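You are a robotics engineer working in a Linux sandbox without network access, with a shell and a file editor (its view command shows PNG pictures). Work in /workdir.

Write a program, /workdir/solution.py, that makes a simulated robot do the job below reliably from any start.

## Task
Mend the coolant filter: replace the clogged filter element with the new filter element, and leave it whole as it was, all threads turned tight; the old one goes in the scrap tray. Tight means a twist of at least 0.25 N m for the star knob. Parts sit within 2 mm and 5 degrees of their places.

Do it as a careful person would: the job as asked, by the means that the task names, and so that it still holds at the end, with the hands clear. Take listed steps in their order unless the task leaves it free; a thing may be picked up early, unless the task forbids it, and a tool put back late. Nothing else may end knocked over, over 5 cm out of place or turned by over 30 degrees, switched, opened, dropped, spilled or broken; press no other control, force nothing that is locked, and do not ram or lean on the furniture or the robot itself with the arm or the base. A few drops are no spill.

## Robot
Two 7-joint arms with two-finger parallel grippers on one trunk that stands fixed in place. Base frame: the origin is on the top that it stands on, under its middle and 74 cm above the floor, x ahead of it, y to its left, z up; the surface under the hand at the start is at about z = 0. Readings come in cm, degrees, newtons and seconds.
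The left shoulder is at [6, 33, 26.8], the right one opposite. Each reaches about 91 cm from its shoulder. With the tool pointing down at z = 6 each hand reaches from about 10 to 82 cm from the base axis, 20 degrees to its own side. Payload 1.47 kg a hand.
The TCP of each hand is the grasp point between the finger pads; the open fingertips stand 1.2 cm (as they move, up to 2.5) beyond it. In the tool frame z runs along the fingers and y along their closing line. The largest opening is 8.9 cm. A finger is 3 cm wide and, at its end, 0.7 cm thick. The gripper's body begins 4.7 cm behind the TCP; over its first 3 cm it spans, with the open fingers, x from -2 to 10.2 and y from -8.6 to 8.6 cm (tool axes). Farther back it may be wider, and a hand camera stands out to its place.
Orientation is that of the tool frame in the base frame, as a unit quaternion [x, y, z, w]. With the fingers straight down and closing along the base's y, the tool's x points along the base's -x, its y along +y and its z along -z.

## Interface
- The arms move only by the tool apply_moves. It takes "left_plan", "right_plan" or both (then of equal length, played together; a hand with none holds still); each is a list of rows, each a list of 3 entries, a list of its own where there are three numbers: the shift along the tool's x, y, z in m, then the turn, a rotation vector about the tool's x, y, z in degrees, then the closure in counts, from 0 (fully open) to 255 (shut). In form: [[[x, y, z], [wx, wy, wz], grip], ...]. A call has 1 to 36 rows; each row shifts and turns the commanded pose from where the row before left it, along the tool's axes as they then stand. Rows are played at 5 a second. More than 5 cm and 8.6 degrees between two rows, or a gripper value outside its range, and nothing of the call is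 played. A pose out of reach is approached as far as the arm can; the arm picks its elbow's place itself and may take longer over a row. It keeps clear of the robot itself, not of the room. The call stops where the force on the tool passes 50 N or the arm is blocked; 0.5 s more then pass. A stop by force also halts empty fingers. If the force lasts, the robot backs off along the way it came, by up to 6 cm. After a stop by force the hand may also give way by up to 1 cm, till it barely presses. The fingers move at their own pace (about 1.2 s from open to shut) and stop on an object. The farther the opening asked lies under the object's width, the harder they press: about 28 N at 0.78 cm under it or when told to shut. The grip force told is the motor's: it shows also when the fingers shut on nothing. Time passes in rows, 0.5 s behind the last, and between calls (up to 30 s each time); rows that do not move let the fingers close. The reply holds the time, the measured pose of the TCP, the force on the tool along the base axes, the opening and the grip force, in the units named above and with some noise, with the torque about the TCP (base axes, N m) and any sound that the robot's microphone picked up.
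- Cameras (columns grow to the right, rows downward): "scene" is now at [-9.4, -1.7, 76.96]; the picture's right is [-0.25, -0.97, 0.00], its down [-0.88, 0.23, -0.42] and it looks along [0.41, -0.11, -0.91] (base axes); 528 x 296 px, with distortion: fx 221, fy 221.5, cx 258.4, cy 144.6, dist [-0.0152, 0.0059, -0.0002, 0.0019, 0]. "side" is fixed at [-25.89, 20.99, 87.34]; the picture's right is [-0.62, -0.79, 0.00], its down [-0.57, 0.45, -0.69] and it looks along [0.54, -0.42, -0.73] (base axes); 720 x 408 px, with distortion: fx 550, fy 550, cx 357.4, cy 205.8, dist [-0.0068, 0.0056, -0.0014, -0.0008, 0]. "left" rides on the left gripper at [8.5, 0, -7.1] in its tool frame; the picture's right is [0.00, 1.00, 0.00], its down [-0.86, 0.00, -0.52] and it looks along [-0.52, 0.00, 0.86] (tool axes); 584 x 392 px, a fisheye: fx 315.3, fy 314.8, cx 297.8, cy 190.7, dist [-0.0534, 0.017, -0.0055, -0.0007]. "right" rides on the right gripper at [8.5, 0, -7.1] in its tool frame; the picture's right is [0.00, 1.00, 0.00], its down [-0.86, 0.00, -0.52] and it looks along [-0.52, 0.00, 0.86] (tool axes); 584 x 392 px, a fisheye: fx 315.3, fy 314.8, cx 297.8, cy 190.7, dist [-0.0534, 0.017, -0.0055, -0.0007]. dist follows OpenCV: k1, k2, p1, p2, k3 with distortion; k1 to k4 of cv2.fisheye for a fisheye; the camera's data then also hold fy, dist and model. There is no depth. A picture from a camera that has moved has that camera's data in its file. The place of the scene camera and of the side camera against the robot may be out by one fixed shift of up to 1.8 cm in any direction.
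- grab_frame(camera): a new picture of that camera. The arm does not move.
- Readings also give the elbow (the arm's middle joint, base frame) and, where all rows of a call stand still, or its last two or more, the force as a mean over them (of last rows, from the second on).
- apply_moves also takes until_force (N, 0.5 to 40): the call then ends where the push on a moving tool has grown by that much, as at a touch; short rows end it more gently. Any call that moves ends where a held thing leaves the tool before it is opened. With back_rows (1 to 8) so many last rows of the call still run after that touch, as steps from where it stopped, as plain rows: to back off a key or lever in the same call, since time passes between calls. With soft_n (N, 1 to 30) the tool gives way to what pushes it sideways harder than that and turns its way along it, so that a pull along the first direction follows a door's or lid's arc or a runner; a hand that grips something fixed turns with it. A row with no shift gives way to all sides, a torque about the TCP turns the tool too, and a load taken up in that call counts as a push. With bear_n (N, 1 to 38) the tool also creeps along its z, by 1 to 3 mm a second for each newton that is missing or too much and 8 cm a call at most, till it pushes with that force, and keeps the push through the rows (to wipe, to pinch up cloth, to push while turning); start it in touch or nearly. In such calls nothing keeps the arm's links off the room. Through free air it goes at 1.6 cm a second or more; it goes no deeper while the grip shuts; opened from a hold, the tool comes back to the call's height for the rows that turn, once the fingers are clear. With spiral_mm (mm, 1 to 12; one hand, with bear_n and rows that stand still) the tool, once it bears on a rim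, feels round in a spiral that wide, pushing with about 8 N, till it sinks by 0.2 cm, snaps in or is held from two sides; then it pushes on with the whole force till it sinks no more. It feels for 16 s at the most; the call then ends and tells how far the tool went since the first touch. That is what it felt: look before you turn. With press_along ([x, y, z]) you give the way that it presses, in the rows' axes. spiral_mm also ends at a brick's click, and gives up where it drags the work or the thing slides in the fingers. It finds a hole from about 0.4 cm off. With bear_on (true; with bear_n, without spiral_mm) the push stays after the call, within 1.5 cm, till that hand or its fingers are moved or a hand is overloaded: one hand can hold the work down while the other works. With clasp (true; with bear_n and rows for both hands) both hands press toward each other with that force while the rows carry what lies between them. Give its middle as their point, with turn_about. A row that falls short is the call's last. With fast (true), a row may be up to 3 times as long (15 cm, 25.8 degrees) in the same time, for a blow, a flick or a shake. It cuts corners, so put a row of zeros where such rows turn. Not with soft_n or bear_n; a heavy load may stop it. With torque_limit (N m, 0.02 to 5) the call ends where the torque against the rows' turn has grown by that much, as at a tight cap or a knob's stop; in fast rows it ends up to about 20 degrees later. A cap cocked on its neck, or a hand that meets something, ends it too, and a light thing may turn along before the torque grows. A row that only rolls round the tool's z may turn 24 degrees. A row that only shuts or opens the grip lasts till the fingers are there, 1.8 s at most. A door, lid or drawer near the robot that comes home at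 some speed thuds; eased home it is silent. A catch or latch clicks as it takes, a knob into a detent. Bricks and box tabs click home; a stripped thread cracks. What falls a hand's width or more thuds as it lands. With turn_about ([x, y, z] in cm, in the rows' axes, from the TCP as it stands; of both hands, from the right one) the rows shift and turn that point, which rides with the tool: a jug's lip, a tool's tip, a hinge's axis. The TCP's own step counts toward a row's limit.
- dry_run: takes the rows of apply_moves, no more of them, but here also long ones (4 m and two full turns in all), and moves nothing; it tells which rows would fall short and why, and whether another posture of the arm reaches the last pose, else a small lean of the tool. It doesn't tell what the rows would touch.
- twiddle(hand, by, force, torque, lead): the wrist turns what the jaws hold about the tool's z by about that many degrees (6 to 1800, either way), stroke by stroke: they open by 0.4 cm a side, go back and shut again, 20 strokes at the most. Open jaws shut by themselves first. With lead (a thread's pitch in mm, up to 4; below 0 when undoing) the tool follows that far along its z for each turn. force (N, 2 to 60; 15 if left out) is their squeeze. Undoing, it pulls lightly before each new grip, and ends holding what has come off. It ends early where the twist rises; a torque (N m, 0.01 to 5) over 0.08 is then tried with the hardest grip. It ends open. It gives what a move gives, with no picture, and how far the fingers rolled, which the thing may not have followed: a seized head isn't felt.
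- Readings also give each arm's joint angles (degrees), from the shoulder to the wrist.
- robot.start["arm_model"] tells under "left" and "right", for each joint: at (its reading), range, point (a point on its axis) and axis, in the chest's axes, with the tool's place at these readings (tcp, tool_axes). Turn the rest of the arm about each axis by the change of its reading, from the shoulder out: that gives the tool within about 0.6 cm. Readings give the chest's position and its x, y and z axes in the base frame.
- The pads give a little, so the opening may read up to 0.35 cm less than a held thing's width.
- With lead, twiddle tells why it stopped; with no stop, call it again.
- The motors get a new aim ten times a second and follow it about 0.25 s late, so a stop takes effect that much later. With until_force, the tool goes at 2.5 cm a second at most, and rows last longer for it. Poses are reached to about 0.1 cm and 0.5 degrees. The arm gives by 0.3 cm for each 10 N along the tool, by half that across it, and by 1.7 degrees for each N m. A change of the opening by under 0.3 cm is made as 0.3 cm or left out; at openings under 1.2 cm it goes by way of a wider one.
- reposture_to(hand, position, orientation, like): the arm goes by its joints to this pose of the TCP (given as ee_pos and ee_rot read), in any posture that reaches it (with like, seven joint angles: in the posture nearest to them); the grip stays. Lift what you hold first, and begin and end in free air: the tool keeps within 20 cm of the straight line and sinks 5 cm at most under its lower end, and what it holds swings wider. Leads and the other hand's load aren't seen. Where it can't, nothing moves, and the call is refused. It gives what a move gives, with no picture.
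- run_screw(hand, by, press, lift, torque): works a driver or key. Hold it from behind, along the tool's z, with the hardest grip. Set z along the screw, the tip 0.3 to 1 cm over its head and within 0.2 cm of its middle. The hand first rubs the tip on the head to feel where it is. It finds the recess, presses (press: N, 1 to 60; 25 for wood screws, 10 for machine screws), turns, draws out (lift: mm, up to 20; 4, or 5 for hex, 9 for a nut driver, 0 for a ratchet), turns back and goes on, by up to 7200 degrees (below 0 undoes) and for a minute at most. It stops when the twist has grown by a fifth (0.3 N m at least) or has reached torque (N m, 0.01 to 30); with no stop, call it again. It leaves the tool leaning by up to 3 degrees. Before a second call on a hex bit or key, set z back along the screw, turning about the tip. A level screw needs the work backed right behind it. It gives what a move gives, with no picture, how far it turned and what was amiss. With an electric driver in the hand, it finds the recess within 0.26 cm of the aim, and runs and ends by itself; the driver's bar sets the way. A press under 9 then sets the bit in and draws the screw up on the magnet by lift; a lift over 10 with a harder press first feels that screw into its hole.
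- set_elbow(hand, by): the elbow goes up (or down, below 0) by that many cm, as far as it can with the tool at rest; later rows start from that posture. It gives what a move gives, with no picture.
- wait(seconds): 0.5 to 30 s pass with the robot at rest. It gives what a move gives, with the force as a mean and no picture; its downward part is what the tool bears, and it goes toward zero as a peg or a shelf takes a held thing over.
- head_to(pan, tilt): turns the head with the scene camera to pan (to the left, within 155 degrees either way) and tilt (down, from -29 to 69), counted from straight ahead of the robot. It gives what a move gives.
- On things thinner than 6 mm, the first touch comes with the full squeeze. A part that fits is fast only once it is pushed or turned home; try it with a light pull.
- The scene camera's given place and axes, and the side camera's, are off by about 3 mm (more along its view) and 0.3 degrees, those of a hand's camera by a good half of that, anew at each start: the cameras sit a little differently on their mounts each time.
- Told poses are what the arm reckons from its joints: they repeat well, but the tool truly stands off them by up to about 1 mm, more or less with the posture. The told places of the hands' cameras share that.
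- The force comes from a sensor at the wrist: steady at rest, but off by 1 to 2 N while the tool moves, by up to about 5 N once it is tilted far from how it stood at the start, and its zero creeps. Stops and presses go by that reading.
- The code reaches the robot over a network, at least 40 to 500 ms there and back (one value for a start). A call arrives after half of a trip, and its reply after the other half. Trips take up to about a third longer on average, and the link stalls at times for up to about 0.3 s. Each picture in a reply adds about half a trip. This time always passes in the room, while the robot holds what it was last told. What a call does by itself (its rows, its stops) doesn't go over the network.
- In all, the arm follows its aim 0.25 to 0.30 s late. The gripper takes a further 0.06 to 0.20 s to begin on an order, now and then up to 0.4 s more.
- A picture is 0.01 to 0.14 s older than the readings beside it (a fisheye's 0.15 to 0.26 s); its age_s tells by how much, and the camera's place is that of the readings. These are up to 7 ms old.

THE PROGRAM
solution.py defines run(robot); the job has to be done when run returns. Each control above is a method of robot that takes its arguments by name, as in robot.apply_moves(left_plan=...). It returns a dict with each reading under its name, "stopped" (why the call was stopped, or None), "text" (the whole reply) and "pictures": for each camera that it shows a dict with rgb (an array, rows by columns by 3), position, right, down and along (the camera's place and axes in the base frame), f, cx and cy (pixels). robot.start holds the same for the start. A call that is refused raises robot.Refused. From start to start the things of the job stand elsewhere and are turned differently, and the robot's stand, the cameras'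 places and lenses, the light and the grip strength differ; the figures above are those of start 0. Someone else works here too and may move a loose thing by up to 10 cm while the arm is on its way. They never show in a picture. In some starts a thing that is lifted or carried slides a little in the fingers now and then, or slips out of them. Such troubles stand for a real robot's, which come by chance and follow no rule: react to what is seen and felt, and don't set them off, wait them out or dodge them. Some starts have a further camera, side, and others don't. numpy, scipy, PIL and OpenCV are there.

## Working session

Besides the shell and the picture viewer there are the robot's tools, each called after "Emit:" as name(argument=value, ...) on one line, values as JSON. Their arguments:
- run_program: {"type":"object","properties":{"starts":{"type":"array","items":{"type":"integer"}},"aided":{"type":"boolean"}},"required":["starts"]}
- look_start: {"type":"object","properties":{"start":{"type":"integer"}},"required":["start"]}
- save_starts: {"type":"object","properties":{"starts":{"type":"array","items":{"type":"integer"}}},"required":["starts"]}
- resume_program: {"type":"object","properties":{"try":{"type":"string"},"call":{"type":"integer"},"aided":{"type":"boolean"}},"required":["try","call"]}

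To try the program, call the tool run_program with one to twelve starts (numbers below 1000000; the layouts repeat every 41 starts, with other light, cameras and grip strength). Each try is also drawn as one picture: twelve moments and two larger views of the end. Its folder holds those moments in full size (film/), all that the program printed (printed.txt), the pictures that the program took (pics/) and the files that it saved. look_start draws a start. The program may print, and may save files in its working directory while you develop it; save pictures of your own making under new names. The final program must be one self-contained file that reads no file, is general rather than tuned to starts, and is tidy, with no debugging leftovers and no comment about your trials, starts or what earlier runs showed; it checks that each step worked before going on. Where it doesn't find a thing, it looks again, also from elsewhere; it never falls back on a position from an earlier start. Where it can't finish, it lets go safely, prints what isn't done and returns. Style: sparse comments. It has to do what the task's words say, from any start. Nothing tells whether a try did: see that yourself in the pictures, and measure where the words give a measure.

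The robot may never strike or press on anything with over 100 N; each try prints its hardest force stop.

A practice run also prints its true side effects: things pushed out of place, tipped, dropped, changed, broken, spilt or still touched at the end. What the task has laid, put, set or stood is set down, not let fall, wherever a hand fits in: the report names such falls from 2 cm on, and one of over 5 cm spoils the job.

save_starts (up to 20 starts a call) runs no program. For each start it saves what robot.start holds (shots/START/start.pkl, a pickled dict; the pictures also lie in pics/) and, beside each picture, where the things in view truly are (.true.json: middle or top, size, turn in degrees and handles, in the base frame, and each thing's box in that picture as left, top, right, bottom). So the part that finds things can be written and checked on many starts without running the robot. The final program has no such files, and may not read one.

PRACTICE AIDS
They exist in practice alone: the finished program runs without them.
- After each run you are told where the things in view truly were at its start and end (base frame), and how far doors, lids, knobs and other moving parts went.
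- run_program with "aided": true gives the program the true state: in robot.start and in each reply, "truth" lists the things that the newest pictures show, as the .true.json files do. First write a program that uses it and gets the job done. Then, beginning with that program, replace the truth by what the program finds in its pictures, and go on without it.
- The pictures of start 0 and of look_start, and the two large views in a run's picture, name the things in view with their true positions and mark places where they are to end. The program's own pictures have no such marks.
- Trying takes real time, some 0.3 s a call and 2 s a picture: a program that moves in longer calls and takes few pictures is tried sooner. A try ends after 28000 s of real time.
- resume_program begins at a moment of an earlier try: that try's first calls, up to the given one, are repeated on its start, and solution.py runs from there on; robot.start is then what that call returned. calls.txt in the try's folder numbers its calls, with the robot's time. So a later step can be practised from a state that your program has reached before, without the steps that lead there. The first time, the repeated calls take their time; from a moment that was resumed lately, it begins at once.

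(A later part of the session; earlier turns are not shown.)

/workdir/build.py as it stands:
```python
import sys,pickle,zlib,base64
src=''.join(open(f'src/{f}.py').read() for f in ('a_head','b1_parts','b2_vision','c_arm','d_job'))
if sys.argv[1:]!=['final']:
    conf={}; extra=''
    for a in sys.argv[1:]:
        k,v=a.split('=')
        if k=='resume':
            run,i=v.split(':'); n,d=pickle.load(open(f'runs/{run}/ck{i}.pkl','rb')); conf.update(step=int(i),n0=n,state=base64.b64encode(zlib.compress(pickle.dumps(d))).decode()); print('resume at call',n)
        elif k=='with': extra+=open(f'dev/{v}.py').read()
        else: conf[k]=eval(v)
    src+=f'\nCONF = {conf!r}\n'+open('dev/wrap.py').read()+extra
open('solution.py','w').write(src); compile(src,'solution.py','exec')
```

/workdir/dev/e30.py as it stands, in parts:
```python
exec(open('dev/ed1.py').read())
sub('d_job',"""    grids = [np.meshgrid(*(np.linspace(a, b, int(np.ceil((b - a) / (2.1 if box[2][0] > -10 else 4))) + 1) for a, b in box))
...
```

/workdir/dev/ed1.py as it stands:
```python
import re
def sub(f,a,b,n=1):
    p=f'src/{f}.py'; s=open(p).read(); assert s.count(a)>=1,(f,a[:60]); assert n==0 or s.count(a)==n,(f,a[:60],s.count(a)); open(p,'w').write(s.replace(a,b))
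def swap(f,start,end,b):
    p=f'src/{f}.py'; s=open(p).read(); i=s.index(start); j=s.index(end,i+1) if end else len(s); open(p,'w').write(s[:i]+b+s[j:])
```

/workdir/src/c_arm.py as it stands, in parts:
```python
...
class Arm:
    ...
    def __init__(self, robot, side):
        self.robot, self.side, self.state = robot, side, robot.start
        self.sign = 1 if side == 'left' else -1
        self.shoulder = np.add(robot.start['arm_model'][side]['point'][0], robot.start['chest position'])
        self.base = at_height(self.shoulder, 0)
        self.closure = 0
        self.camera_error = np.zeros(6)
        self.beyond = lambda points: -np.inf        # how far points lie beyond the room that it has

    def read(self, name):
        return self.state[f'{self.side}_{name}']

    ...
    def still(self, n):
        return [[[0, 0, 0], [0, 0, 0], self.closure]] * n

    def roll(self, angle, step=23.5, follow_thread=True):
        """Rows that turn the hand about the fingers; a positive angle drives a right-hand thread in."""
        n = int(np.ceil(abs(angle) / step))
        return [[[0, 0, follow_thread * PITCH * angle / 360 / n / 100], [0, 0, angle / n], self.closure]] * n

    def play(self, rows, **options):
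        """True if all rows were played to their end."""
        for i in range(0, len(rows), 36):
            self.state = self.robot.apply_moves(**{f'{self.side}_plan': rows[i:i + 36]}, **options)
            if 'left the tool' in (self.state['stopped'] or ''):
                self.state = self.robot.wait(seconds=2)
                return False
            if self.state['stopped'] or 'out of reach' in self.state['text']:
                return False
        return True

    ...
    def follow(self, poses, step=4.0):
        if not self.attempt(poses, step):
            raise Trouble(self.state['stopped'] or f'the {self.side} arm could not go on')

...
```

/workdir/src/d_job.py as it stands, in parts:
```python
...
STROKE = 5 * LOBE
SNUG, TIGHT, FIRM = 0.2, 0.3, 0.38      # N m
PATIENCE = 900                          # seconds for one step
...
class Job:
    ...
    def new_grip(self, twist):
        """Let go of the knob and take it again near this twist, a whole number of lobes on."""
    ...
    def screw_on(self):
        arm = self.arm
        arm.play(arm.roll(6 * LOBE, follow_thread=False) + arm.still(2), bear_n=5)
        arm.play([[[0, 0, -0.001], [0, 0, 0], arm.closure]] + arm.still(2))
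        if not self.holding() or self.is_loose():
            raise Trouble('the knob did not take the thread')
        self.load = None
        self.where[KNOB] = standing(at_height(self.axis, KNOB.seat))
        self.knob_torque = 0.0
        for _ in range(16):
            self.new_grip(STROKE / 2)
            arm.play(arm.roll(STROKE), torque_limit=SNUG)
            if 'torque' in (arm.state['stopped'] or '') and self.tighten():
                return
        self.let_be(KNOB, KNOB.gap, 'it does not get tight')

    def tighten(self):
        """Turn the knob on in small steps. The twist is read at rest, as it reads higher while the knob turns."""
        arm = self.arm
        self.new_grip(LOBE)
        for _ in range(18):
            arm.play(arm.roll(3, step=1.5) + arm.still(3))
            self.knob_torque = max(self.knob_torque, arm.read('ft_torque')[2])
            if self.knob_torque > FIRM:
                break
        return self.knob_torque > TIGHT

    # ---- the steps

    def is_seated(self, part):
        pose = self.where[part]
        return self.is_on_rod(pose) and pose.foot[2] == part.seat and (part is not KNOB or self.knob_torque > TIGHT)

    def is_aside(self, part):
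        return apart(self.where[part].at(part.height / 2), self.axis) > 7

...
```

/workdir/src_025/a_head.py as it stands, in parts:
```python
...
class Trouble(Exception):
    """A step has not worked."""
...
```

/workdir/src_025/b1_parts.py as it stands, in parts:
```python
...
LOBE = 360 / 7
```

Emit:
run_program(starts=[158,159,161,162,164,165,176,177,178,179,180,181], aided=true)

```text
start 158: the program ran to its end; ended at 707 s after 410 calls; force stops 0; side effects: none; picture: runs/029_start158/film.png
truly, at the start (base frame, cm): new filter element middle [9.2, -10.2, 3.2], turned 34.0 degrees; filter bowl middle [19.5, -0.5, 8.1], turned -90.0 degrees; sealing collar middle [19.5, -0.5, 13.2], turned -90.0 degrees; star knob middle [19.5, -0.5, 14.8], turned -90.0 degrees; filter scrap top [23.8, -17.1, 0.4], turned -69.0 degrees; leaflet middle [50.0, -2.1, 13.3], turned -102.0 degrees; white plug middle [42.9, -42.5, 0.6], turned -90.0 degrees; red plug middle [42.9, -48.0, 0.6], turned -90.0 degrees; scrap tray middle [23.8, -17.1, 1.5], turned -69.0 degrees; yellow plug middle [42.9, -53.5, 0.6], turned -90.0 degrees; red air tube middle [28.5, -47.8, 0.4]; white air tube middle [28.5, -42.3, 0.4]; tube chart middle [57.3, -69.5, 13.3], turned -90.0 degrees; yellow air tube middle [28.5, -53.3, 0.4]
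truly, at the end (base frame, cm): new filter element middle [19.5, -0.5, 7.3], turned 52.0 degrees; filter bowl middle [19.5, -0.5, 8.1], turned 148.0 degrees; sealing collar middle [19.5, -0.5, 13.2], turned 159.0 degrees; star knob middle [19.5, -0.5, 14.8], turned 23.0 degrees; clogged filter element middle [24.1, -17.5, 3.6], turned -92.0 degrees; filter scrap top [23.8, -17.2, 0.4], turned -69.0 degrees; scrap tray middle [23.8, -17.2, 1.5], turned -69.0 degrees; leaflet middle [50.0, -2.1, 13.3], turned -102.0 degrees; white air tube middle [28.5, -42.3, 0.4]; white plug middle [14.1, -42.5, 0.6], turned -90.0 degrees; red air tube middle [28.5, -47.8, 0.4]; white plug middle [42.9, -42.5, 0.6], turned -90.0 degrees; red plug middle [14.1, -48.0, 0.6], turned -90.0 degrees
Trying again: the left arm could not go on
The filter has its new element, and the knob is tight at 0.46 N m.

start 159: the program ran to its end; ended at 635 s after 317 calls; force stops 0; side effects: none; picture: runs/029_start159/film.png
truly, at the start (base frame, cm): new filter element middle [5.9, -9.6, 3.2], turned 167.0 degrees; filter bowl middle [19.5, -0.5, 8.1], turned -90.0 degrees; sealing collar middle [19.5, -0.5, 13.2], turned -90.0 degrees; star knob middle [19.5, -0.5, 14.8], turned -90.0 degrees; filter scrap top [29.3, -19.9, 0.4], turned -53.0 degrees; leaflet middle [54.0, -6.5, 13.3], turned -92.0 degrees; scrap tray middle [29.3, -19.9, 1.5], turned -53.0 degrees
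truly, at the end (base frame, cm): new filter element middle [19.5, -0.5, 7.3], turned -172.0 degrees; filter bowl middle [19.5, -0.5, 8.1], turned -91.0 degrees; sealing collar middle [19.5, -0.5, 13.2], turned -96.0 degrees; star knob middle [19.5, -0.5, 14.8], turned 21.0 degrees; clogged filter element middle [29.5, -20.1, 3.6], turned -88.0 degrees; filter scrap top [29.3, -20.0, 0.4], turned -53.0 degrees; scrap tray middle [29.3, -20.0, 1.5], turned -53.0 degrees; leaflet middle [54.0, -6.5, 13.3], turned -92.0 degrees; white air tube middle [28.5, -42.3, 0.4]; white plug middle [42.9, -42.5, 0.6], turned -90.0 degrees; white plug middle [14.1, -42.5, 0.6], turned -90.0 degrees; red air tube middle [28.5, -47.8, 0.4]; red plug middle [42.9, -48.0, 0.6], turned -90.0 degrees; red plug middle [14.1, -48.0, 0.6], turned -90.0 degrees
The filter has its new element, and the knob is tight at 0.53 N m.

start 161: the program ran to its end; ended at 613 s after 348 calls; force stops 0; side effects: none; picture: runs/029_start161/film.png
truly, at the start (base frame, cm): new filter element middle [13.2, -18.0, 3.2], turned 76.0 degrees; filter bowl middle [19.5, -0.5, 8.1], turned -90.0 degrees; sealing collar middle [19.5, -0.5, 13.2], turned -90.0 degrees; star knob middle [19.5, -0.5, 14.8], turned -90.0 degrees; filter scrap top [30.9, -16.3, 0.4], turned -97.0 degrees; leaflet middle [53.3, -10.9, 13.3], turned -82.0 degrees; scrap tray middle [30.9, -16.3, 1.5], turned -97.0 degrees; white air tube middle [28.5, -42.3, 0.4]; white plug middle [42.9, -42.5, 0.6], turned -90.0 degrees; red air tube middle [28.5, -47.8, 0.4]; red plug middle [42.9, -48.0, 0.6], turned -90.0 degrees; yellow air tube middle [28.5, -53.3, 0.4]; yellow plug middle [42.9, -53.5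, 0.6], turned -90.0 degrees
truly, at the end (base frame, cm): new filter element middle [19.5, -0.5, 7.3], turned 83.0 degrees; filter bowl middle [19.5, -0.5, 8.1], turned -91.0 degrees; sealing collar middle [19.5, -0.6, 13.2], turned -97.0 degrees; star knob middle [19.5, -0.5, 14.8], turned 24.0 degrees; clogged filter element middle [31.5, -16.5, 3.6], turned -85.0 degrees; filter scrap top [31.0, -16.4, 0.4], turned -97.0 degrees; scrap tray middle [31.0, -16.4, 1.5], turned -97.0 degrees; leaflet middle [53.3, -10.9, 13.3], turned -82.0 degrees; white air tube middle [28.5, -42.3, 0.4]; white plug middle [42.9, -42.5, 0.6], turned -90.0 degrees; white plug middle [14.1, -42.5, 0.6], turned -90.0 degrees; red air tube middle [28.5, -47.8, 0.4]; red plug middle [42.9, -48.0, 0.6], turned -90.0 degrees
The filter has its new element, and the knob is tight at 0.45 N m.

start 162: the program ran to its end; ended at 552 s after 344 calls; force stops 0; side effects: none; picture: runs/029_start162/film.png
truly, at the start (base frame, cm): new filter element middle [31.6, -25.6, 3.2], turned 142.0 degrees; filter bowl middle [29.5, -10.5, 8.1], turned -90.0 degrees; sealing collar middle [29.5, -10.5, 13.2], turned -90.0 degrees; star knob middle [29.5, -10.5, 14.8], turned -90.0 degrees; filter scrap top [15.0, -5.9, 0.4], turned -17.0 degrees; leaflet middle [58.0, -22.9, 13.3], turned -88.0 degrees; white plug middle [24.1, -52.5, 0.6], turned -90.0 degrees; white air tube middle [38.5, -52.3, 0.4]; red plug middle [24.1, -58.0, 0.6], turned -90.0 degrees; red air tube middle [38.5, -57.8, 0.4]; yellow plug middle [24.1, -63.5, 0.6], turned -90.0 degrees
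truly, at the end (base frame, cm): new filter element middle [29.5, -10.6, 7.3], turned 147.0 degrees; filter bowl middle [29.5, -10.5, 8.1], turned -91.0 degrees; sealing collar middle [29.5, -10.6, 13.2], turned -90.0 degrees; star knob middle [29.5, -10.5, 14.8], turned 26.0 degrees; clogged filter element middle [14.5, -5.5, 3.6], turned -106.0 degrees; filter scrap top [15.0, -6.0, 0.4], turned -17.0 degrees; scrap tray middle [15.0, -6.0, 1.5], turned -17.0 degrees
The filter has its new element, and the knob is tight at 0.46 N m.

start 164: the program ran to its end; ended at 683 s after 370 calls; force stops 0; side effects: none; picture: runs/029_start164/film.png
truly, at the start (base frame, cm): new filter element middle [12.4, -24.2, 3.2], turned -130.0 degrees; filter bowl middle [14.1, -0.7, 8.1], turned -45.0 degrees; sealing collar middle [14.1, -0.7, 13.2], turned -45.0 degrees; star knob middle [14.1, -0.7, 14.8], turned -45.0 degrees; filter scrap top [30.8, -11.7, 0.4], turned 175.0 degrees; yellow air tube middle [57.8, -31.7, 0.4]; red air tube middle [53.9, -27.8, 0.4]; yellow plug middle [47.8, -42.0, 0.6], turned -45.0 degrees; white air tube middle [50.1, -23.9, 0.4]; red plug middle [43.9, -38.1, 0.6], turned -45.0 degrees; white plug middle [40.0, -34.2, 0.6], turned -45.0 degrees; yellow plug middle [68.2, -21.6, 0.6], turned -45.0 degrees; scrap tray middle [30.8, -11.7, 1.5], turned 175.0 degrees; leaflet middle [45.1, 15.7, 13.3], turned -56.0 degrees; red plug middle [64.3, -17.7, 0.6], turned -45.0 degrees; white plug middle [60.4, -13.9, 0.6], turned -45.0 degrees
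truly, at the end (base frame, cm): new filter element middle [14.2, -0.7, 7.3], turned 118.0 degrees; filter bowl middle [14.1, -0.7, 8.1], turned -44.0 degrees; sealing collar middle [14.1, -0.7, 13.2], turned -62.0 degrees; star knob middle [14.1, -0.7, 14.8], turned 60.0 degrees; clogged filter element middle [31.1, -12.1, 3.6], turned -29.0 degrees; filter scrap top [30.9, -11.8, 0.4], turned 175.0 degrees; scrap tray middle [30.9, -11.8, 1.5], turned 175.0 degrees; white air tube middle [50.1, -23.9, 0.4]; leaflet middle [45.1, 15.7, 13.3], turned -56.0 degrees; white plug middle [40.0, -34.2, 0.6], turned -45.0 degrees; red air tube middle [53.9, -27.8, 0.4]; red plug middle [43.9, -38.1, 0.6], turned -45.0 degrees; white plug middle [60.4, -13.9, 0.6], turned -45.0 degrees; yellow air tube middle [57.8, -31.7, 0.4]; red plug middle [64.3, -17.7, 0.6], turned -45.0 degrees; yellow plug middle [47.8, -42.0, 0.6], turned -45.0 degrees
Trying again: the left arm could not go on
The filter has its new element, and the knob is tight at 0.42 N m.

start 165: the program ran to its end; ended at 580 s after 326 calls; force stops 0; side effects: none; picture: runs/029_start165/film.png
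truly, at the start (base frame, cm): new filter element middle [15.2, -21.6, 3.2], turned -31.0 degrees; filter bowl middle [29.5, -10.5, 8.1], turned -90.0 degrees; sealing collar middle [29.5, -10.5, 13.2], turned -90.0 degrees; star knob middle [29.5, -10.5, 14.8], turned -90.0 degrees; filter scrap top [32.8, -31.1, 0.4], turned -97.0 degrees; white air tube middle [38.5, -52.3, 0.4]; scrap tray middle [32.8, -31.1, 1.5], turned -97.0 degrees; white plug middle [24.1, -52.5, 0.6], turned -90.0 degrees; red air tube middle [38.5, -57.8, 0.4]; red plug middle [24.1, -58.0, 0.6], turned -90.0 degrees; leaflet middle [60.8, -18.1, 13.3], turned -80.0 degrees; yellow air tube middle [38.5, -63.3, 0.4]
truly, at the end (base frame, cm): new filter element middle [29.5, -10.5, 7.3], turned -13.0 degrees; filter bowl middle [29.5, -10.5, 8.1], turned -90.0 degrees; sealing collar middle [29.5, -10.5, 13.2], turned -90.0 degrees; star knob middle [29.5, -10.5, 14.8], turned 25.0 degrees; clogged filter element middle [33.0, -31.6, 3.6], turned -95.0 degrees; filter scrap top [32.8, -31.2, 0.4], turned -97.0 degrees; scrap tray middle [32.8, -31.2, 1.5], turned -97.0 degrees; leaflet middle [60.8, -18.1, 13.3], turned -80.0 degrees; white plug middle [24.1, -52.5, 0.6], turned -90.0 degrees
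The filter has its new element, and the knob is tight at 0.39 N m.

start 176: the program ran to its end; ended at 570 s after 350 calls; force stops 0; side effects: none; picture: runs/029_start176/film.png
truly, at the start (base frame, cm): new filter element middle [10.0, -12.0, 3.2], turned -170.0 degrees; filter bowl middle [29.5, -10.5, 8.1], turned -90.0 degrees; sealing collar middle [29.5, -10.5, 13.2], turned -90.0 degrees; star knob middle [29.5, -10.5, 14.8], turned -90.0 degrees; filter scrap top [27.6, -31.1, 0.4], turned -41.0 degrees; red air tube middle [38.5, -57.8, 0.4]; white air tube middle [38.5, -52.3, 0.4]; yellow air tube middle [38.5, -63.3, 0.4]; red plug middle [24.1, -58.0, 0.6], turned -90.0 degrees; white plug middle [24.1, -52.5, 0.6], turned -90.0 degrees; yellow plug middle [24.1, -63.5, 0.6], turned -90.0 degrees; leaflet middle [55.1, -16.1, 13.3], turned -71.0 degrees; red plug middle [52.9, -58.0, 0.6], turned -90.0 degrees; white plug middle [52.9, -52.5, 0.6], turned -90.0 degrees; yellow plug middle [52.9, -63.5, 0.6], turned -90.0 degrees
truly, at the end (base frame, cm): new filter element middle [29.5, -10.5, 7.3], turned -146.0 degrees; filter bowl middle [29.5, -10.6, 8.1], turned -75.0 degrees; sealing collar middle [29.6, -10.5, 13.2], turned -91.0 degrees; star knob middle [29.5, -10.5, 14.8], turned 25.0 degrees; clogged filter element middle [27.5, -31.5, 3.6], turned -99.0 degrees; filter scrap top [27.6, -31.2, 0.4], turned -41.0 degrees; scrap tray middle [27.6, -31.2, 1.5], turned -41.0 degrees; leaflet middle [55.1, -16.1, 13.3], turned -71.0 degrees; white plug middle [24.1, -52.5, 0.6], turned -90.0 degrees
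The filter has its new element, and the knob is tight at 0.41 N m.

start 177: the program ran to its end; ended at 775 s after 393 calls; force stops 0; side effects: none; picture: runs/029_start177/film.png
truly, at the start (base frame, cm): new filter element middle [1.3, -12.7, 3.2], turned 65.0 degrees; filter bowl middle [19.5, -0.5, 8.1], turned -90.0 degrees; sealing collar middle [19.5, -0.5, 13.2], turned -90.0 degrees; star knob middle [19.5, -0.5, 14.8], turned -90.0 degrees; filter scrap top [18.2, -21.7, 0.4], turned -99.0 degrees; white plug middle [42.9, -42.5, 0.6], turned -90.0 degrees; leaflet middle [55.6, 0.9, 13.3], turned -89.0 degrees; red plug middle [42.9, -48.0, 0.6], turned -90.0 degrees; white air tube middle [28.5, -42.3, 0.4]; yellow plug middle [42.9, -53.5, 0.6], turned -90.0 degrees; red air tube middle [28.5, -47.8, 0.4]; scrap tray middle [18.2, -21.7, 1.5], turned -99.0 degrees; yellow air tube middle [28.5, -53.3, 0.4]
truly, at the end (base frame, cm): new filter element middle [19.5, -0.5, 7.3], turned 64.0 degrees; filter bowl middle [19.5, -0.5, 8.1], turned -90.0 degrees; sealing collar middle [19.5, -0.6, 13.2], turned -97.0 degrees; star knob middle [19.5, -0.5, 14.8], turned 92.0 degrees; clogged filter element middle [18.0, -22.0, 3.6], turned -100.0 degrees; filter scrap top [18.2, -21.8, 0.4], turned -99.0 degrees; scrap tray middle [18.2, -21.8, 1.5], turned -99.0 degrees; white air tube middle [28.5, -42.3, 0.4]; white plug middle [14.1, -42.5, 0.6], turned -90.0 degrees; red air tube middle [28.5, -47.8, 0.4]; red plug middle [14.1, -48.0, 0.6], turned -90.0 degrees; white plug middle [42.9, -42.5, 0.6], turned -90.0 degrees; leaflet middle [55.6, 0.9, 13.3], turned -89.0 degrees
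Trying again: the left arm could not go on
Trying again: the left arm could not go on
Trying again: the filter bowl slipped out
The filter has its new element, and the knob is tight at 0.41 N m.

start 178: the program ran to its end; ended at 678 s after 327 calls; force stops 0; side effects: none; picture: runs/029_start178/film.png
truly, at the start (base frame, cm): new filter element middle [28.1, -19.1, 3.2], turned -91.0 degrees; filter bowl middle [14.1, -0.7, 8.1], turned -45.0 degrees; sealing collar middle [14.1, -0.7, 13.2], turned -45.0 degrees; star knob middle [14.1, -0.7, 14.8], turned -45.0 degrees; filter scrap top [27.5, 6.1, 0.4], turned -36.0 degrees; leaflet middle [46.8, 19.1, 13.3], turned -50.0 degrees; scrap tray middle [27.5, 6.1, 1.5], turned -36.0 degrees; white plug middle [40.0, -34.2, 0.6], turned -45.0 degrees; red plug middle [43.9, -38.1, 0.6], turned -45.0 degrees; white air tube middle [50.1, -23.9, 0.4]
truly, at the end (base frame, cm): new filter element middle [14.1, -0.7, 7.3], turned -94.0 degrees; filter bowl middle [14.1, -0.7, 8.1], turned -42.0 degrees; sealing collar middle [14.1, -0.6, 13.2], turned -59.0 degrees; star knob middle [14.1, -0.7, 14.8], turned 67.0 degrees; clogged filter element middle [28.2, 6.3, 3.6], turned -19.0 degrees; filter scrap top [27.7, 5.9, 0.4], turned -36.0 degrees; scrap tray middle [27.7, 5.9, 1.5], turned -36.0 degrees; leaflet middle [46.8, 19.1, 13.3], turned -50.0 degrees
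The filter has its new element, and the knob is tight at 0.39 N m.

start 179: the program ran to its end; ended at 645 s after 362 calls; force stops 0; side effects: none; picture: runs/029_start179/film.png
truly, at the start (base frame, cm): new filter element middle [4.6, -18.4, 3.2], turned 53.0 degrees; filter bowl middle [24.5, -5.5, 8.1], turned -90.0 degrees; sealing collar middle [24.5, -5.5, 13.2], turned -90.0 degrees; star knob middle [24.5, -5.5, 14.8], turned -90.0 degrees; filter scrap top [32.9, -25.5, 0.4], turned -105.0 degrees; leaflet middle [57.3, -9.6, 13.3], turned -75.0 degrees; white plug middle [47.9, -47.5, 0.6], turned -90.0 degrees; white air tube middle [33.5, -47.3, 0.4]; red plug middle [47.9, -53.0, 0.6], turned -90.0 degrees; red air tube middle [33.5, -52.8, 0.4]; yellow plug middle [47.9, -58.5, 0.6], turned -90.0 degrees
truly, at the end (base frame, cm): new filter element middle [24.5, -5.5, 7.3], turned 90.0 degrees; filter bowl middle [24.5, -5.5, 8.1], turned -2.0 degrees; sealing collar middle [24.5, -5.4, 13.2], turned -92.0 degrees; star knob middle [24.5, -5.5, 14.8], turned 25.0 degrees; clogged filter element middle [33.1, -26.0, 3.6], turned -91.0 degrees; filter scrap top [32.9, -25.6, 0.4], turned -105.0 degrees; scrap tray middle [32.9, -25.6, 1.5], turned -105.0 degrees; leaflet middle [57.3, -9.6, 13.3], turned -75.0 degrees; white air tube middle [33.5, -47.3, 0.4]; white plug middle [19.1, -47.5, 0.6], turned -90.0 degrees
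Trying again: new filter element: the fingers did not close on it
The filter has its new element, and the knob is tight at 0.40 N m.

start 180: the program ran to its end; ended at 536 s after 304 calls; force stops 0; side effects: none; picture: runs/029_start180/film.png
truly, at the start (base frame, cm): new filter element middle [8.0, -8.2, 3.2], turned 127.0 degrees; filter bowl middle [24.5, -5.5, 8.1], turned -90.0 degrees; sealing collar middle [24.5, -5.5, 13.2], turned -90.0 degrees; star knob middle [24.5, -5.5, 14.8], turned -90.0 degrees; filter scrap top [31.0, -22.0, 0.4], turned -103.0 degrees; leaflet middle [57.3, -11.4, 13.3], turned -78.0 degrees; scrap tray middle [31.0, -22.0, 1.5], turned -103.0 degrees; white air tube middle [33.5, -47.3, 0.4]; red air tube middle [33.5, -52.8, 0.4]; white plug middle [19.1, -47.5, 0.6], turned -90.0 degrees; red plug middle [19.1, -53.0, 0.6], turned -90.0 degrees; white plug middle [47.9, -47.5, 0.6], turned -90.0 degrees; yellow air tube middle [33.5, -58.3, 0.4]; red plug middle [47.9, -53.0, 0.6], turned -90.0 degrees; yellow plug middle [19.1, -58.5, 0.6], turned -90.0 degrees
truly, at the end (base frame, cm): new filter element middle [24.5, -5.6, 7.3], turned 150.0 degrees; filter bowl middle [24.5, -5.5, 8.1], turned -91.0 degrees; sealing collar middle [24.5, -5.5, 13.2], turned -87.0 degrees; star knob middle [24.5, -5.5, 14.8], turned 44.0 degrees; clogged filter element middle [31.5, -22.4, 3.6], turned -92.0 degrees; filter scrap top [31.1, -22.1, 0.4], turned -103.0 degrees; scrap tray middle [31.1, -22.1, 1.5], turned -103.0 degrees; leaflet middle [57.3, -11.4, 13.3], turned -78.0 degrees; white air tube middle [33.5, -47.3, 0.4]; white plug middle [19.1, -47.5, 0.6], turned -90.0 degrees
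The filter has its new element, and the knob is tight at 0.41 N m.

start 181: the program ran to its end; ended at 526 s after 318 calls; force stops 0; side effects: none; picture: runs/029_start181/film.png
truly, at the start (base frame, cm): new filter element middle [1.2, -20.7, 3.2], turned -29.0 degrees; filter bowl middle [19.5, -0.5, 8.1], turned -90.0 degrees; sealing collar middle [19.5, -0.5, 13.2], turned -90.0 degrees; star knob middle [19.5, -0.5, 14.8], turned -90.0 degrees; filter scrap top [29.8, -15.7, 0.4], turned -55.0 degrees; white plug middle [42.9, -42.5, 0.6], turned -90.0 degrees; white air tube middle [28.5, -42.3, 0.4]; red plug middle [42.9, -48.0, 0.6], turned -90.0 degrees; leaflet middle [56.8, -16.1, 13.3], turned -90.0 degrees; red air tube middle [28.5, -47.8, 0.4]; yellow plug middle [42.9, -53.5, 0.6], turned -90.0 degrees; yellow air tube middle [28.5, -53.3, 0.4]; scrap tray middle [29.8, -15.7, 1.5], turned -55.0 degrees; white plug middle [14.1, -42.5, 0.6], turned -90.0 degrees
truly, at the end (base frame, cm): new filter element middle [19.5, -0.5, 7.3], turned -77.0 degrees; filter bowl middle [19.5, -0.6, 8.1], turned -90.0 degrees; sealing collar middle [19.6, -0.5, 13.2], turned -94.0 degrees; star knob middle [19.5, -0.5, 14.8], turned 31.0 degrees; clogged filter element middle [30.0, -16.0, 3.6], turned -86.0 degrees; filter scrap top [29.8, -15.8, 0.4], turned -56.0 degrees; scrap tray middle [29.8, -15.8, 1.5], turned -56.0 degrees; leaflet middle [56.8, -16.1, 13.3], turned -90.0 degrees; white air tube middle [28.5, -42.3, 0.4]; white plug middle [42.9, -42.5, 0.6], turned -90.0 degrees; white plug middle [14.1, -42.5, 0.6], turned -90.0 degrees; red air tube middle [28.5, -47.8, 0.4]
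The filter has its new element, and the knob is tight at 0.41 N m.
```

```bash
cd /workdir; python3 build.py final; cp solution.py dev/final_029.py; for s in 158 159 161 162 164 165 176 177 178 179 180 181; do echo -n "$s: "; grep -a "^[0-9]* tighten" runs/029_start$s/log.txt | sed 's/.*Tz \([-0-9.]*\).*/\1/' | tr '\n' ' '; echo; done; for s in 158 164 177 179; do echo == $s; grep -a -B2 -A5 "Trying" runs/029_start$s/notes.txt | cut -c1-150; grep -a "left the tool\|heard" runs/029_start$s/log.txt | cut -c1-230; done
```

```text
158: 0.11 0.14 0.14 0.22 0.18 0.17 0.23 0.19 0.3 0.25 0.31 0.28 0.32 0.46 
159: 0.14 0.14 0.17 0.18 0.19 0.24 0.19 0.28 0.31 0.33 0.21 0.53 
161: 0.14 0.13 0.18 0.16 0.19 0.2 0.19 0.22 0.31 0.27 0.24 0.36 0.45 
162: 0.18 0.16 0.18 0.19 0.2 0.24 0.23 0.2 0.29 0.25 0.3 0.37 0.46 
164: 0.11 0.17 0.17 0.17 0.13 0.18 0.16 0.16 0.23 0.21 0.3 0.24 0.25 0.38 0.37 0.42 
165: 0.13 0.13 0.19 0.18 0.18 0.17 0.22 0.28 0.26 0.24 0.29 0.35 0.39 
176: 0.14 0.14 0.15 0.17 0.16 0.2 0.2 0.18 0.26 0.26 0.26 0.38 0.36 0.41 
177: 0.19 0.23 0.21 0.19 0.22 0.13 0.26 0.25 0.27 0.2 0.33 0.31 0.37 0.41 
178: 0.09 0.12 0.14 0.16 0.16 0.16 0.19 0.2 0.22 0.28 0.28 0.25 0.32 0.39 
179: 0.14 0.14 0.16 0.16 0.17 0.23 0.24 0.25 0.27 0.32 0.28 0.4 
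180: 0.07 0.29 0.41 
181: 0.13 0.11 0.1 0.12 0.22 0.29 0.29 0.32 0.41 
== 158
[213 t361]   confirm filter bowl True [42.05 29.99  4.7 ] err [ 0.05 -0.01  0.  ] tilt 0/0
[220 t371]   took filter bowl w 5.81 [42.05 29.94  4.7 ] err [ 0.05 -0.06 -0.  ] tilt 0/0 seen-taken [ 0.11 -0.01 -0.19] 0.0
Trying again: the left arm could not go on
[244 t410]   inspect filter bowl [46.16 31.87  2.9 ] -> 1.34 [46.34 31.92  2.94] err [0.14 0.02 0.04] tilt 89/90
[244 t410] seek filter bowl [46.34 31.92  2.94] err [0.14 0.02 0.04] tilt 89/90
[245 t410]     move 9.9 polar [ 41.  -1.   4.  27. -20.] overhang -11
[248 t420]   confirm filter bowl True [46.28 31.9   2.94] err [ 0.08 -0.    0.04] tilt 90/90
[255 t430]   took filter bowl w 5.78 [46.28 31.9   2.94] err [-0.02  0.    0.04] tilt 90/90 seen-taken [ 0.1   0.01 -0.15] -0.4
223 attempt<travel<fit<one apply l  t 375.4 [42.1, 29.98, 22.77] F [-0.1, 0.0, -0.4] Tz 0.0 w 1.33 1.2 J [18, -21, -12, 138, -5, 63, 4] stopped in row 4 (left hand): the held thing left the tool; the commanded pose is now the meas
== 164
[97 t184]   took sealing collar w 2.3 [14.07 -0.76 13.2 ] err [-0.03 -0.06  0.  ] tilt 0/0 seen-taken [-0.05 -0.04 -0.01] 2.5
[101 t190]   load sealing collar w 2.3 [ 11.97 -14.03   7.34] err [-0.03 -0.03  0.04] tilt 0/0  
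Trying again: the left arm could not go on
[122 t238]   inspect sealing collar [ 12.01 -14.01   0.4 ] -> 1.32 [ 12.01 -14.01   0.38] err [-0.09 -0.01 -0.02] tilt 0/0
[122 t238] seek sealing collar [ 12.01 -14.01   0.38] err [-0.09 -0.01 -0.02] tilt 0/0
[122 t238] STEP 3 take off the filter bowl  real 471
[125 t246]   confirm filter bowl True [14.11 -0.75  8.1 ] err [ 0.01 -0.05  0.  ] tilt 0/0
[132 t257]   took filter bowl w 5.73 [14.13 -0.74  8.1 ] err [ 0.03 -0.04  0.  ] tilt 0/0 seen-taken [ 0.09  0.02 -0.26] 0.6
102 attempt<lower_onto<set_down<one apply l  t 191.4 [11.93, -13.84, 3.77] F [-0.1, 0.2, -0.2] Tz 0.0 w 0.0 12.6 J [62, 20, 21, 128, -13, 33, 9] stopped in row 4 (left hand): the held thing left the tool; the commanded pose is now
== 177
[33 t53]   took star knob w 3.83 [19.39 -0.49 14.85] err [-0.11  0.01  0.05] tilt 0/0 seen-taken [-0.09 -0.   -0.1 ] -0.7
[76 t154]   took star knob w 3.83 [19.38 -0.52 16.07] err [-0.02  0.08  0.17] tilt 0/1 seen-taken [-0.22 -0.    0.05] -0.7
Trying again: the left arm could not go on
[99 t214]   inspect star knob [30.35 -7.62  1.25] -> 1.24 [30.38 -7.49  1.25] err [-0.12  0.01 -0.05] tilt 0/0
[99 t214] seek star knob [30.38 -7.49  1.25] err [-0.12  0.01 -0.05] tilt 0/0
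[99 t214] STEP 2 take off the sealing collar  real 419
[103 t225]   confirm sealing collar True [19.38 -0.52 13.2 ] err [-0.12 -0.02  0.  ] tilt 0/0
[110 t236]   took sealing collar w 2.2 [19.45 -0.49 13.2 ] err [-0.05  0.01  0.  ] tilt 0/0 seen-taken [-0.06  0.07 -0.02] 2.6
[114 t242]   load sealing collar w 2.2 [31.94  2.98  7.3 ] err [-0.06 -0.02  0.  ] tilt 0/0  
Trying again: the left arm could not go on
[135 t290]   inspect sealing collar [31.85  2.83  0.4 ] -> 1.3 [31.87  2.79  0.38] err [-0.13 -0.01 -0.02] tilt 0/0
[135 t290] seek sealing collar [31.87  2.79  0.38] err [-0.13 -0.01 -0.02] tilt 0/0
[135 t290] STEP 3 take off the filter bowl  real 582
[138 t297]   confirm filter bowl True [19.38 -0.52  8.1 ] err [-0.12 -0.02  0.  ] tilt 0/0
[143 t306]   took filter bowl w 5.8 [19.38 -0.52  8.1 ] err [-0.12 -0.02  0.  ] tilt 0/0 seen-taken [ 0.14  0.04 -0.34] 0.7
--
[241 t468]   confirm filter bowl True [ 33.03 -16.04   4.7 ] err [-0.07 -0.04 -0.  ] tilt 0/0
[248 t480]   took filter bowl w 5.8 [ 33.04 -16.04   4.7 ] err [-0.06 -0.04  0.  ] tilt 0/0 seen-taken [ 0.11  0.02 -0.33] 0.0
Trying again: the filter bowl slipped out
[271 t524]   inspect filter bowl [ 33.25 -16.43   4.7 ] -> 1.28 [ 33.11 -16.16   4.73] err [-0.19 -0.06  0.03] tilt 0/0
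[271 t524] seek filter bowl [ 33.11 -16.16   4.73] err [-0.19 -0.06  0.03] tilt 0/0
[275 t536]   confirm filter bowl True [ 33.14 -16.19   4.73] err [-0.16 -0.09  0.03] tilt 0/0
[282 t548]   took filter bowl w 5.8 [ 33.17 -16.17   4.73] err [-0.03 -0.07  0.03] tilt 0/0 seen-taken [ 0.07  0.01 -0.32] 0.1
[286 t554]   load filter bowl w 5.8 [19.48 -0.52 20.34] err [-0.02 -0.02  0.04] tilt 0/0  
79 attempt<lower_onto<set_down<one apply l  t 161.6 [32.0, -4.03, 13.02] F [0.0, -0.7, 0.2] Tz 0.0 w 0.52 1.2 J [42, 4, 13, 129, -1, 46, 1] heard: thud / stopped in row 18 (left hand): the held thing left the tool; the commanded p
115 attempt<lower_onto<set_down<one apply l  t 244.6 [32.06, 2.92, 3.82] F [0.28, -0.26, 0.27] Tz 0.01 w 0.0 13.1 J [50, 8, 0, 144, 0, 28, 0] stopped in row 5 (left hand): the held thing left the tool; the commanded pose is now th
249 attempt<lift<take<one apply l  t 482.5 [33.02, -16.08, 12.05] F [0.48, 0.64, 0.39] Tz 0.0 w 3.47 1.3 J [60, 24, 1, 104, -1, 52, 1] stopped in row 4 (left hand): the held thing left the tool; the commanded pose is now the measu
== 179
[168 t292]   confirm new filter element True [  4.63 -18.34   3.2 ] err [0.03 0.06 0.  ] tilt 0/0
[177 t306]   confirm new filter element False [  4.63 -18.34   3.2 ] err [ 4.33 -3.74  0.  ] tilt 0/0
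Trying again: new filter element: the fingers did not close on it
[197 t348]   inspect new filter element [  0.22 -14.66   3.2 ] -> 1.2 [  0.35 -14.59   3.22] err [0.05 0.01 0.02] tilt 0/0
[197 t348] seek new filter element [  0.35 -14.59   3.22] err [0.05 0.01 0.02] tilt 0/0
[202 t358]   confirm new filter element True [  0.4  -14.58   3.22] err [0.1  0.02 0.02] tilt 0/0
[209 t368]   took new filter element w 4.32 [  0.39 -14.58   3.22] err [-0.01  0.12  0.02] tilt 0/0 seen-taken [ 0.07 -0.03 -0.18] 0.8
[213 t375]   load new filter element w 4.32 [24.45 -5.4  18.8 ] err [-0.05  0.1   0.  ] tilt 0/0  
```

```bash
cd /workdir; for s in 180 181 159; do echo == $s; grep -a "screw_on" runs/029_start$s/log.txt | grep -av "new_grip" | sed 's/<screw_on<fit<one apply l//; s/stopped in row/ST/' | cut -c1-170 | tail -$( [ $s = 180 ] && echo 14 || echo 12); done
```

```text
== 180
260 screw_on<fit<one apply l  t 437.1 [24.58, -5.59, 17.12] F [1.43, 0.65, 3.73] Tz -0.03 w 3.79 27.2 J [40, -4, 24, 131, 2, 53, -156] 
261 is_loose  t 438.6 [24.58, -5.58, 17.12] F [2.82, -1.44, -0.29] Tz -0.04 w 3.79 27.4 J [40, -4, 24, 131, 2, 53, -156] 
262 is_loose  t 439.4 [24.58, -5.59, 17.12] F [2.1, 0.5, 3.9] Tz -0.05 w 3.79 26.9 J [40, -4, 24, 131, 2, 53, -156] 
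265 screw_on<fit<one apply l {'torque_limit': 0.2} t 448.3 [24.53, -5.52, 16.81] F [0.2, 0.1, -0.4] Tz 0.0 w 3.77 27.9 J [40, -4, 24, 132, 2, 52, -156] 
268 screw_on<fit<one apply l {'torque_limit': 0.2} t 456.6 [24.53, -5.53, 16.74] F [-0.4, 0.3, -0.4] Tz 0.03 w 3.77 27.8 J [40, -4, 24, 132, 2, 52, -156] 
271 screw_on<fit<one apply l {'torque_limit': 0.2} t 465.4 [24.52, -5.51, 16.61] F [0.0, -0.1, -0.3] Tz 0.03 w 3.77 28.1 J [39, -4, 25, 132, 2, 52, -156] 
274 screw_on<fit<one apply l {'torque_limit': 0.2} t 474.2 [24.47, -5.5, 16.51] F [0.8, -0.4, -0.3] Tz 0.02 w 3.77 27.6 J [37, -4, 27, 132, 2, 52, -105] 
277 screw_on<fit<one apply l {'torque_limit': 0.2} t 482.5 [24.56, -5.48, 16.37] F [2.1, 2.8, 0.4] Tz 0.01 w 3.77 27.5 J [37, -4, 27, 132, 2, 52, -104] 
280 screw_on<fit<one apply l {'torque_limit': 0.2} t 490.9 [24.51, -5.49, 16.28] F [0.4, -0.3, -0.4] Tz -0.02 w 3.79 27.3 J [39, -4, 25, 132, 2, 52, -156] 
283 screw_on<fit<one apply l {'torque_limit': 0.2} t 499.5 [24.53, -5.51, 16.15] F [0.6, -0.3, -0.4] Tz -0.01 w 3.79 28.2 J [39, -3, 25, 132, 2, 51, -156] 
286 screw_on<fit<one apply l {'torque_limit': 0.2} t 507.2 [24.45, -5.5, 16.16] F [1.9, -1.9, -0.3] Tz -0.17 w 3.79 27.3 J [31, -4, 33, 132, 3, 51, 63] ST 6 (left hand): 
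289 tighten  t 512.5 [24.45, -5.5, 16.15] F [-0.1, -0.62, 1.03] Tz 0.07 w 3.79 26.7 J [31, -4, 33, 132, 2, 51, 61] 
290 tighten  t 514.2 [24.45, -5.5, 16.14] F [-0.04, -0.78, 0.72] Tz 0.29 w 3.77 27.0 J [31, -4, 33, 132, 3, 51, 58] 
291 tighten  t 515.9 [24.45, -5.5, 16.14] F [-0.04, -0.73, 0.6] Tz 0.41 w 3.77 27.0 J [31, -4, 33, 132, 3, 51, 55] 
== 181
288 screw_on<fit<one apply l {'torque_limit': 0.2} t 473.1 [19.57, -0.49, 16.57] F [1.4, 2.3, 0.9] Tz 0.02 w 3.81 26.9 J [61, -16, 7, 144, 3, 52, -105] 
291 screw_on<fit<one apply l {'torque_limit': 0.2} t 481.6 [19.63, -0.5, 16.5] F [3.3, 2.4, 1.2] Tz 0.03 w 3.81 26.9 J [61, -16, 7, 144, 3, 52, -105] 
294 screw_on<fit<one apply l {'torque_limit': 0.2} t 489.2 [19.4, -0.51, 16.47] F [0.8, -1.7, 0.2] Tz -0.08 w 3.81 27.6 J [36, -19, 32, 144, 13, 52, 64] ST 5 (left hand):
297 tighten  t 493.7 [19.41, -0.51, 16.47] F [-0.56, 0.1, 0.4] Tz 0.13 w 3.81 27.9 J [36, -19, 31, 144, 13, 52, 62] 
298 tighten  t 495.3 [19.41, -0.5, 16.47] F [-0.07, 0.33, 0.92] Tz 0.11 w 3.81 28.0 J [36, -19, 31, 144, 13, 53, 59] 
299 tighten  t 496.9 [19.41, -0.5, 16.47] F [-0.14, 0.22, 0.71] Tz 0.1 w 3.81 27.5 J [37, -19, 30, 144, 12, 53, 56] 
300 tighten  t 498.5 [19.41, -0.49, 16.47] F [-0.59, 0.18, 0.8] Tz 0.12 w 3.81 27.6 J [37, -19, 30, 144, 12, 53, 53] 
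301 tighten  t 500.1 [19.41, -0.49, 16.47] F [0.08, -0.46, 0.16] Tz 0.22 w 3.81 27.7 J [38, -19, 30, 144, 12, 53, 51] 
302 tighten  t 501.7 [19.41, -0.48, 16.47] F [-0.01, 0.29, 0.79] Tz 0.29 w 3.81 27.9 J [38, -18, 29, 144, 12, 53, 48] 
303 tighten  t 503.2 [19.41, -0.48, 16.47] F [-0.04, 0.02, 0.24] Tz 0.29 w 3.81 27.6 J [38, -18, 29, 144, 12, 53, 45] 
304 tighten  t 504.8 [19.41, -0.47, 16.47] F [-0.38, -0.14, 0.37] Tz 0.32 w 3.81 27.8 J [39, -18, 28, 144, 11, 53, 42] 
305 tighten  t 506.4 [19.42, -0.47, 16.47] F [-0.53, -0.41, 0.36] Tz 0.41 w 3.81 28.1 J [39, -18, 28, 144, 11, 53, 40] 
== 159
293 tighten  t 589.9 [19.53, -0.5, 16.35] F [-0.5, -0.14, -0.32] Tz 0.14 w 3.8 27.2 J [36, -19, 31, 145, 12, 52, 59] 
294 tighten  t 591.8 [19.53, -0.5, 16.35] F [-0.15, -0.12, -0.21] Tz 0.14 w 3.8 27.4 J [36, -19, 31, 145, 12, 52, 57] 
295 tighten  t 593.7 [19.53, -0.5, 16.35] F [-0.27, -0.15, -0.26] Tz 0.17 w 3.8 27.0 J [37, -19, 30, 145, 12, 52, 54] 
296 tighten  t 595.6 [19.53, -0.5, 16.34] F [-0.62, -0.48, -0.18] Tz 0.18 w 3.8 26.5 J [37, -19, 30, 145, 12, 52, 51] 
297 tighten  t 597.5 [19.53, -0.5, 16.34] F [-0.61, -0.42, -0.2] Tz 0.19 w 3.8 27.1 J [38, -19, 30, 145, 11, 52, 48] 
298 tighten  t 599.5 [19.53, -0.5, 16.34] F [-0.39, -0.25, 0.04] Tz 0.24 w 3.8 27.1 J [38, -18, 29, 145, 11, 52, 45] 
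299 tighten  t 601.4 [19.53, -0.5, 16.34] F [-0.35, -0.22, -0.08] Tz 0.19 w 3.8 27.3 J [38, -18, 29, 145, 11, 52, 42] 
300 tighten  t 603.3 [19.53, -0.5, 16.34] F [-0.65, -0.42, -0.04] Tz 0.28 w 3.8 26.4 J [39, -18, 28, 145, 11, 52, 40] 
301 tighten  t 605.2 [19.53, -0.51, 16.34] F [-0.76, -0.34, 0.01] Tz 0.31 w 3.8 27.6 J [39, -18, 28, 145, 10, 52, 37] 
302 tighten  t 607.1 [19.53, -0.51, 16.34] F [-0.48, -0.31, -0.03] Tz 0.33 w 3.8 27.3 J [40, -18, 28, 145, 10, 52, 34] 
303 tighten  t 609.0 [19.53, -0.51, 16.34] F [-0.41, -0.39, -0.04] Tz 0.21 w 3.8 26.4 J [40, -18, 27, 145, 10, 52, 32] 
304 tighten  t 611.0 [19.53, -0.51, 16.34] F [-0.72, -0.45, -0.01] Tz 0.53 w 3.8 27.4 J [41, -18, 27, 145, 10, 52, 28] 
```

```bash
cd /workdir; cat > dev/e31.py <<'EOF'
exec(open('dev/ed1.py').read())
sub('d_job','SNUG, TIGHT, FIRM = 0.2, 0.3, 0.38      # N m','SNUG, TIGHT, FIRM = 0.2, 0.28, 0.33     # N m')
swap('d_job','    def tighten(self):','    # ---- the steps','''    def tighten(self):
        """Turn the knob on in small steps till it twice stands a firm twist at rest; in motion it reads too high."""
        arm, readings = self.arm, [0.0]
        self.new_grip(LOBE)
        for _ in range(22):
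            arm.play(arm.roll(3, step=1.5) + arm.still(3))
            readings.append(arm.read('ft_torque')[2])
            self.knob_torque = sorted(readings)[-2]
            if self.knob_torque > FIRM:
                break
        return self.knob_torque > TIGHT

''')
sub('d_job',"if 'torque' in (arm.state['stopped'] or '') and self.tighten():","if 'torque' in arm.stopped and self.tighten():")
sub('c_arm',"""            if 'left the tool' in (self.state['stopped'] or ''):
                self.state = self.robot.wait(seconds=2)
                return False
            if self.state['stopped'] or 'out of reach' in self.state['text']:
""","""            self.stopped = self.state['stopped'] or ''
            if 'left the tool' in self.stopped:
                self.state = self.robot.wait(seconds=2)
            if self.stopped or 'out of reach' in self.state['text']:
""")
sub('c_arm',"raise Trouble(self.state['stopped'] or f'the {self.side} arm could not go on')","raise Trouble(self.stopped.split(';')[0] or f'the {self.side} arm could not go on')")
sub('c_arm',"        self.closure = 0\n","        self.closure, self.stopped = 0, ''\n")
EOF
python3 dev/e31.py; timeout 300 python3 dev/sim.py 5 | tail -1 | cut -c1-150; python3 build.py cap=3300 with=inj drops=3 seed=11
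```

```text
28 elem 90 [18.  5.] | GET 44 r50 t146 l-20 <[] sp27 st5> ; put 10 r49 t136 l60 ; GET 1 r48 t-90 l-0 | over -6 calls 29 3s
```

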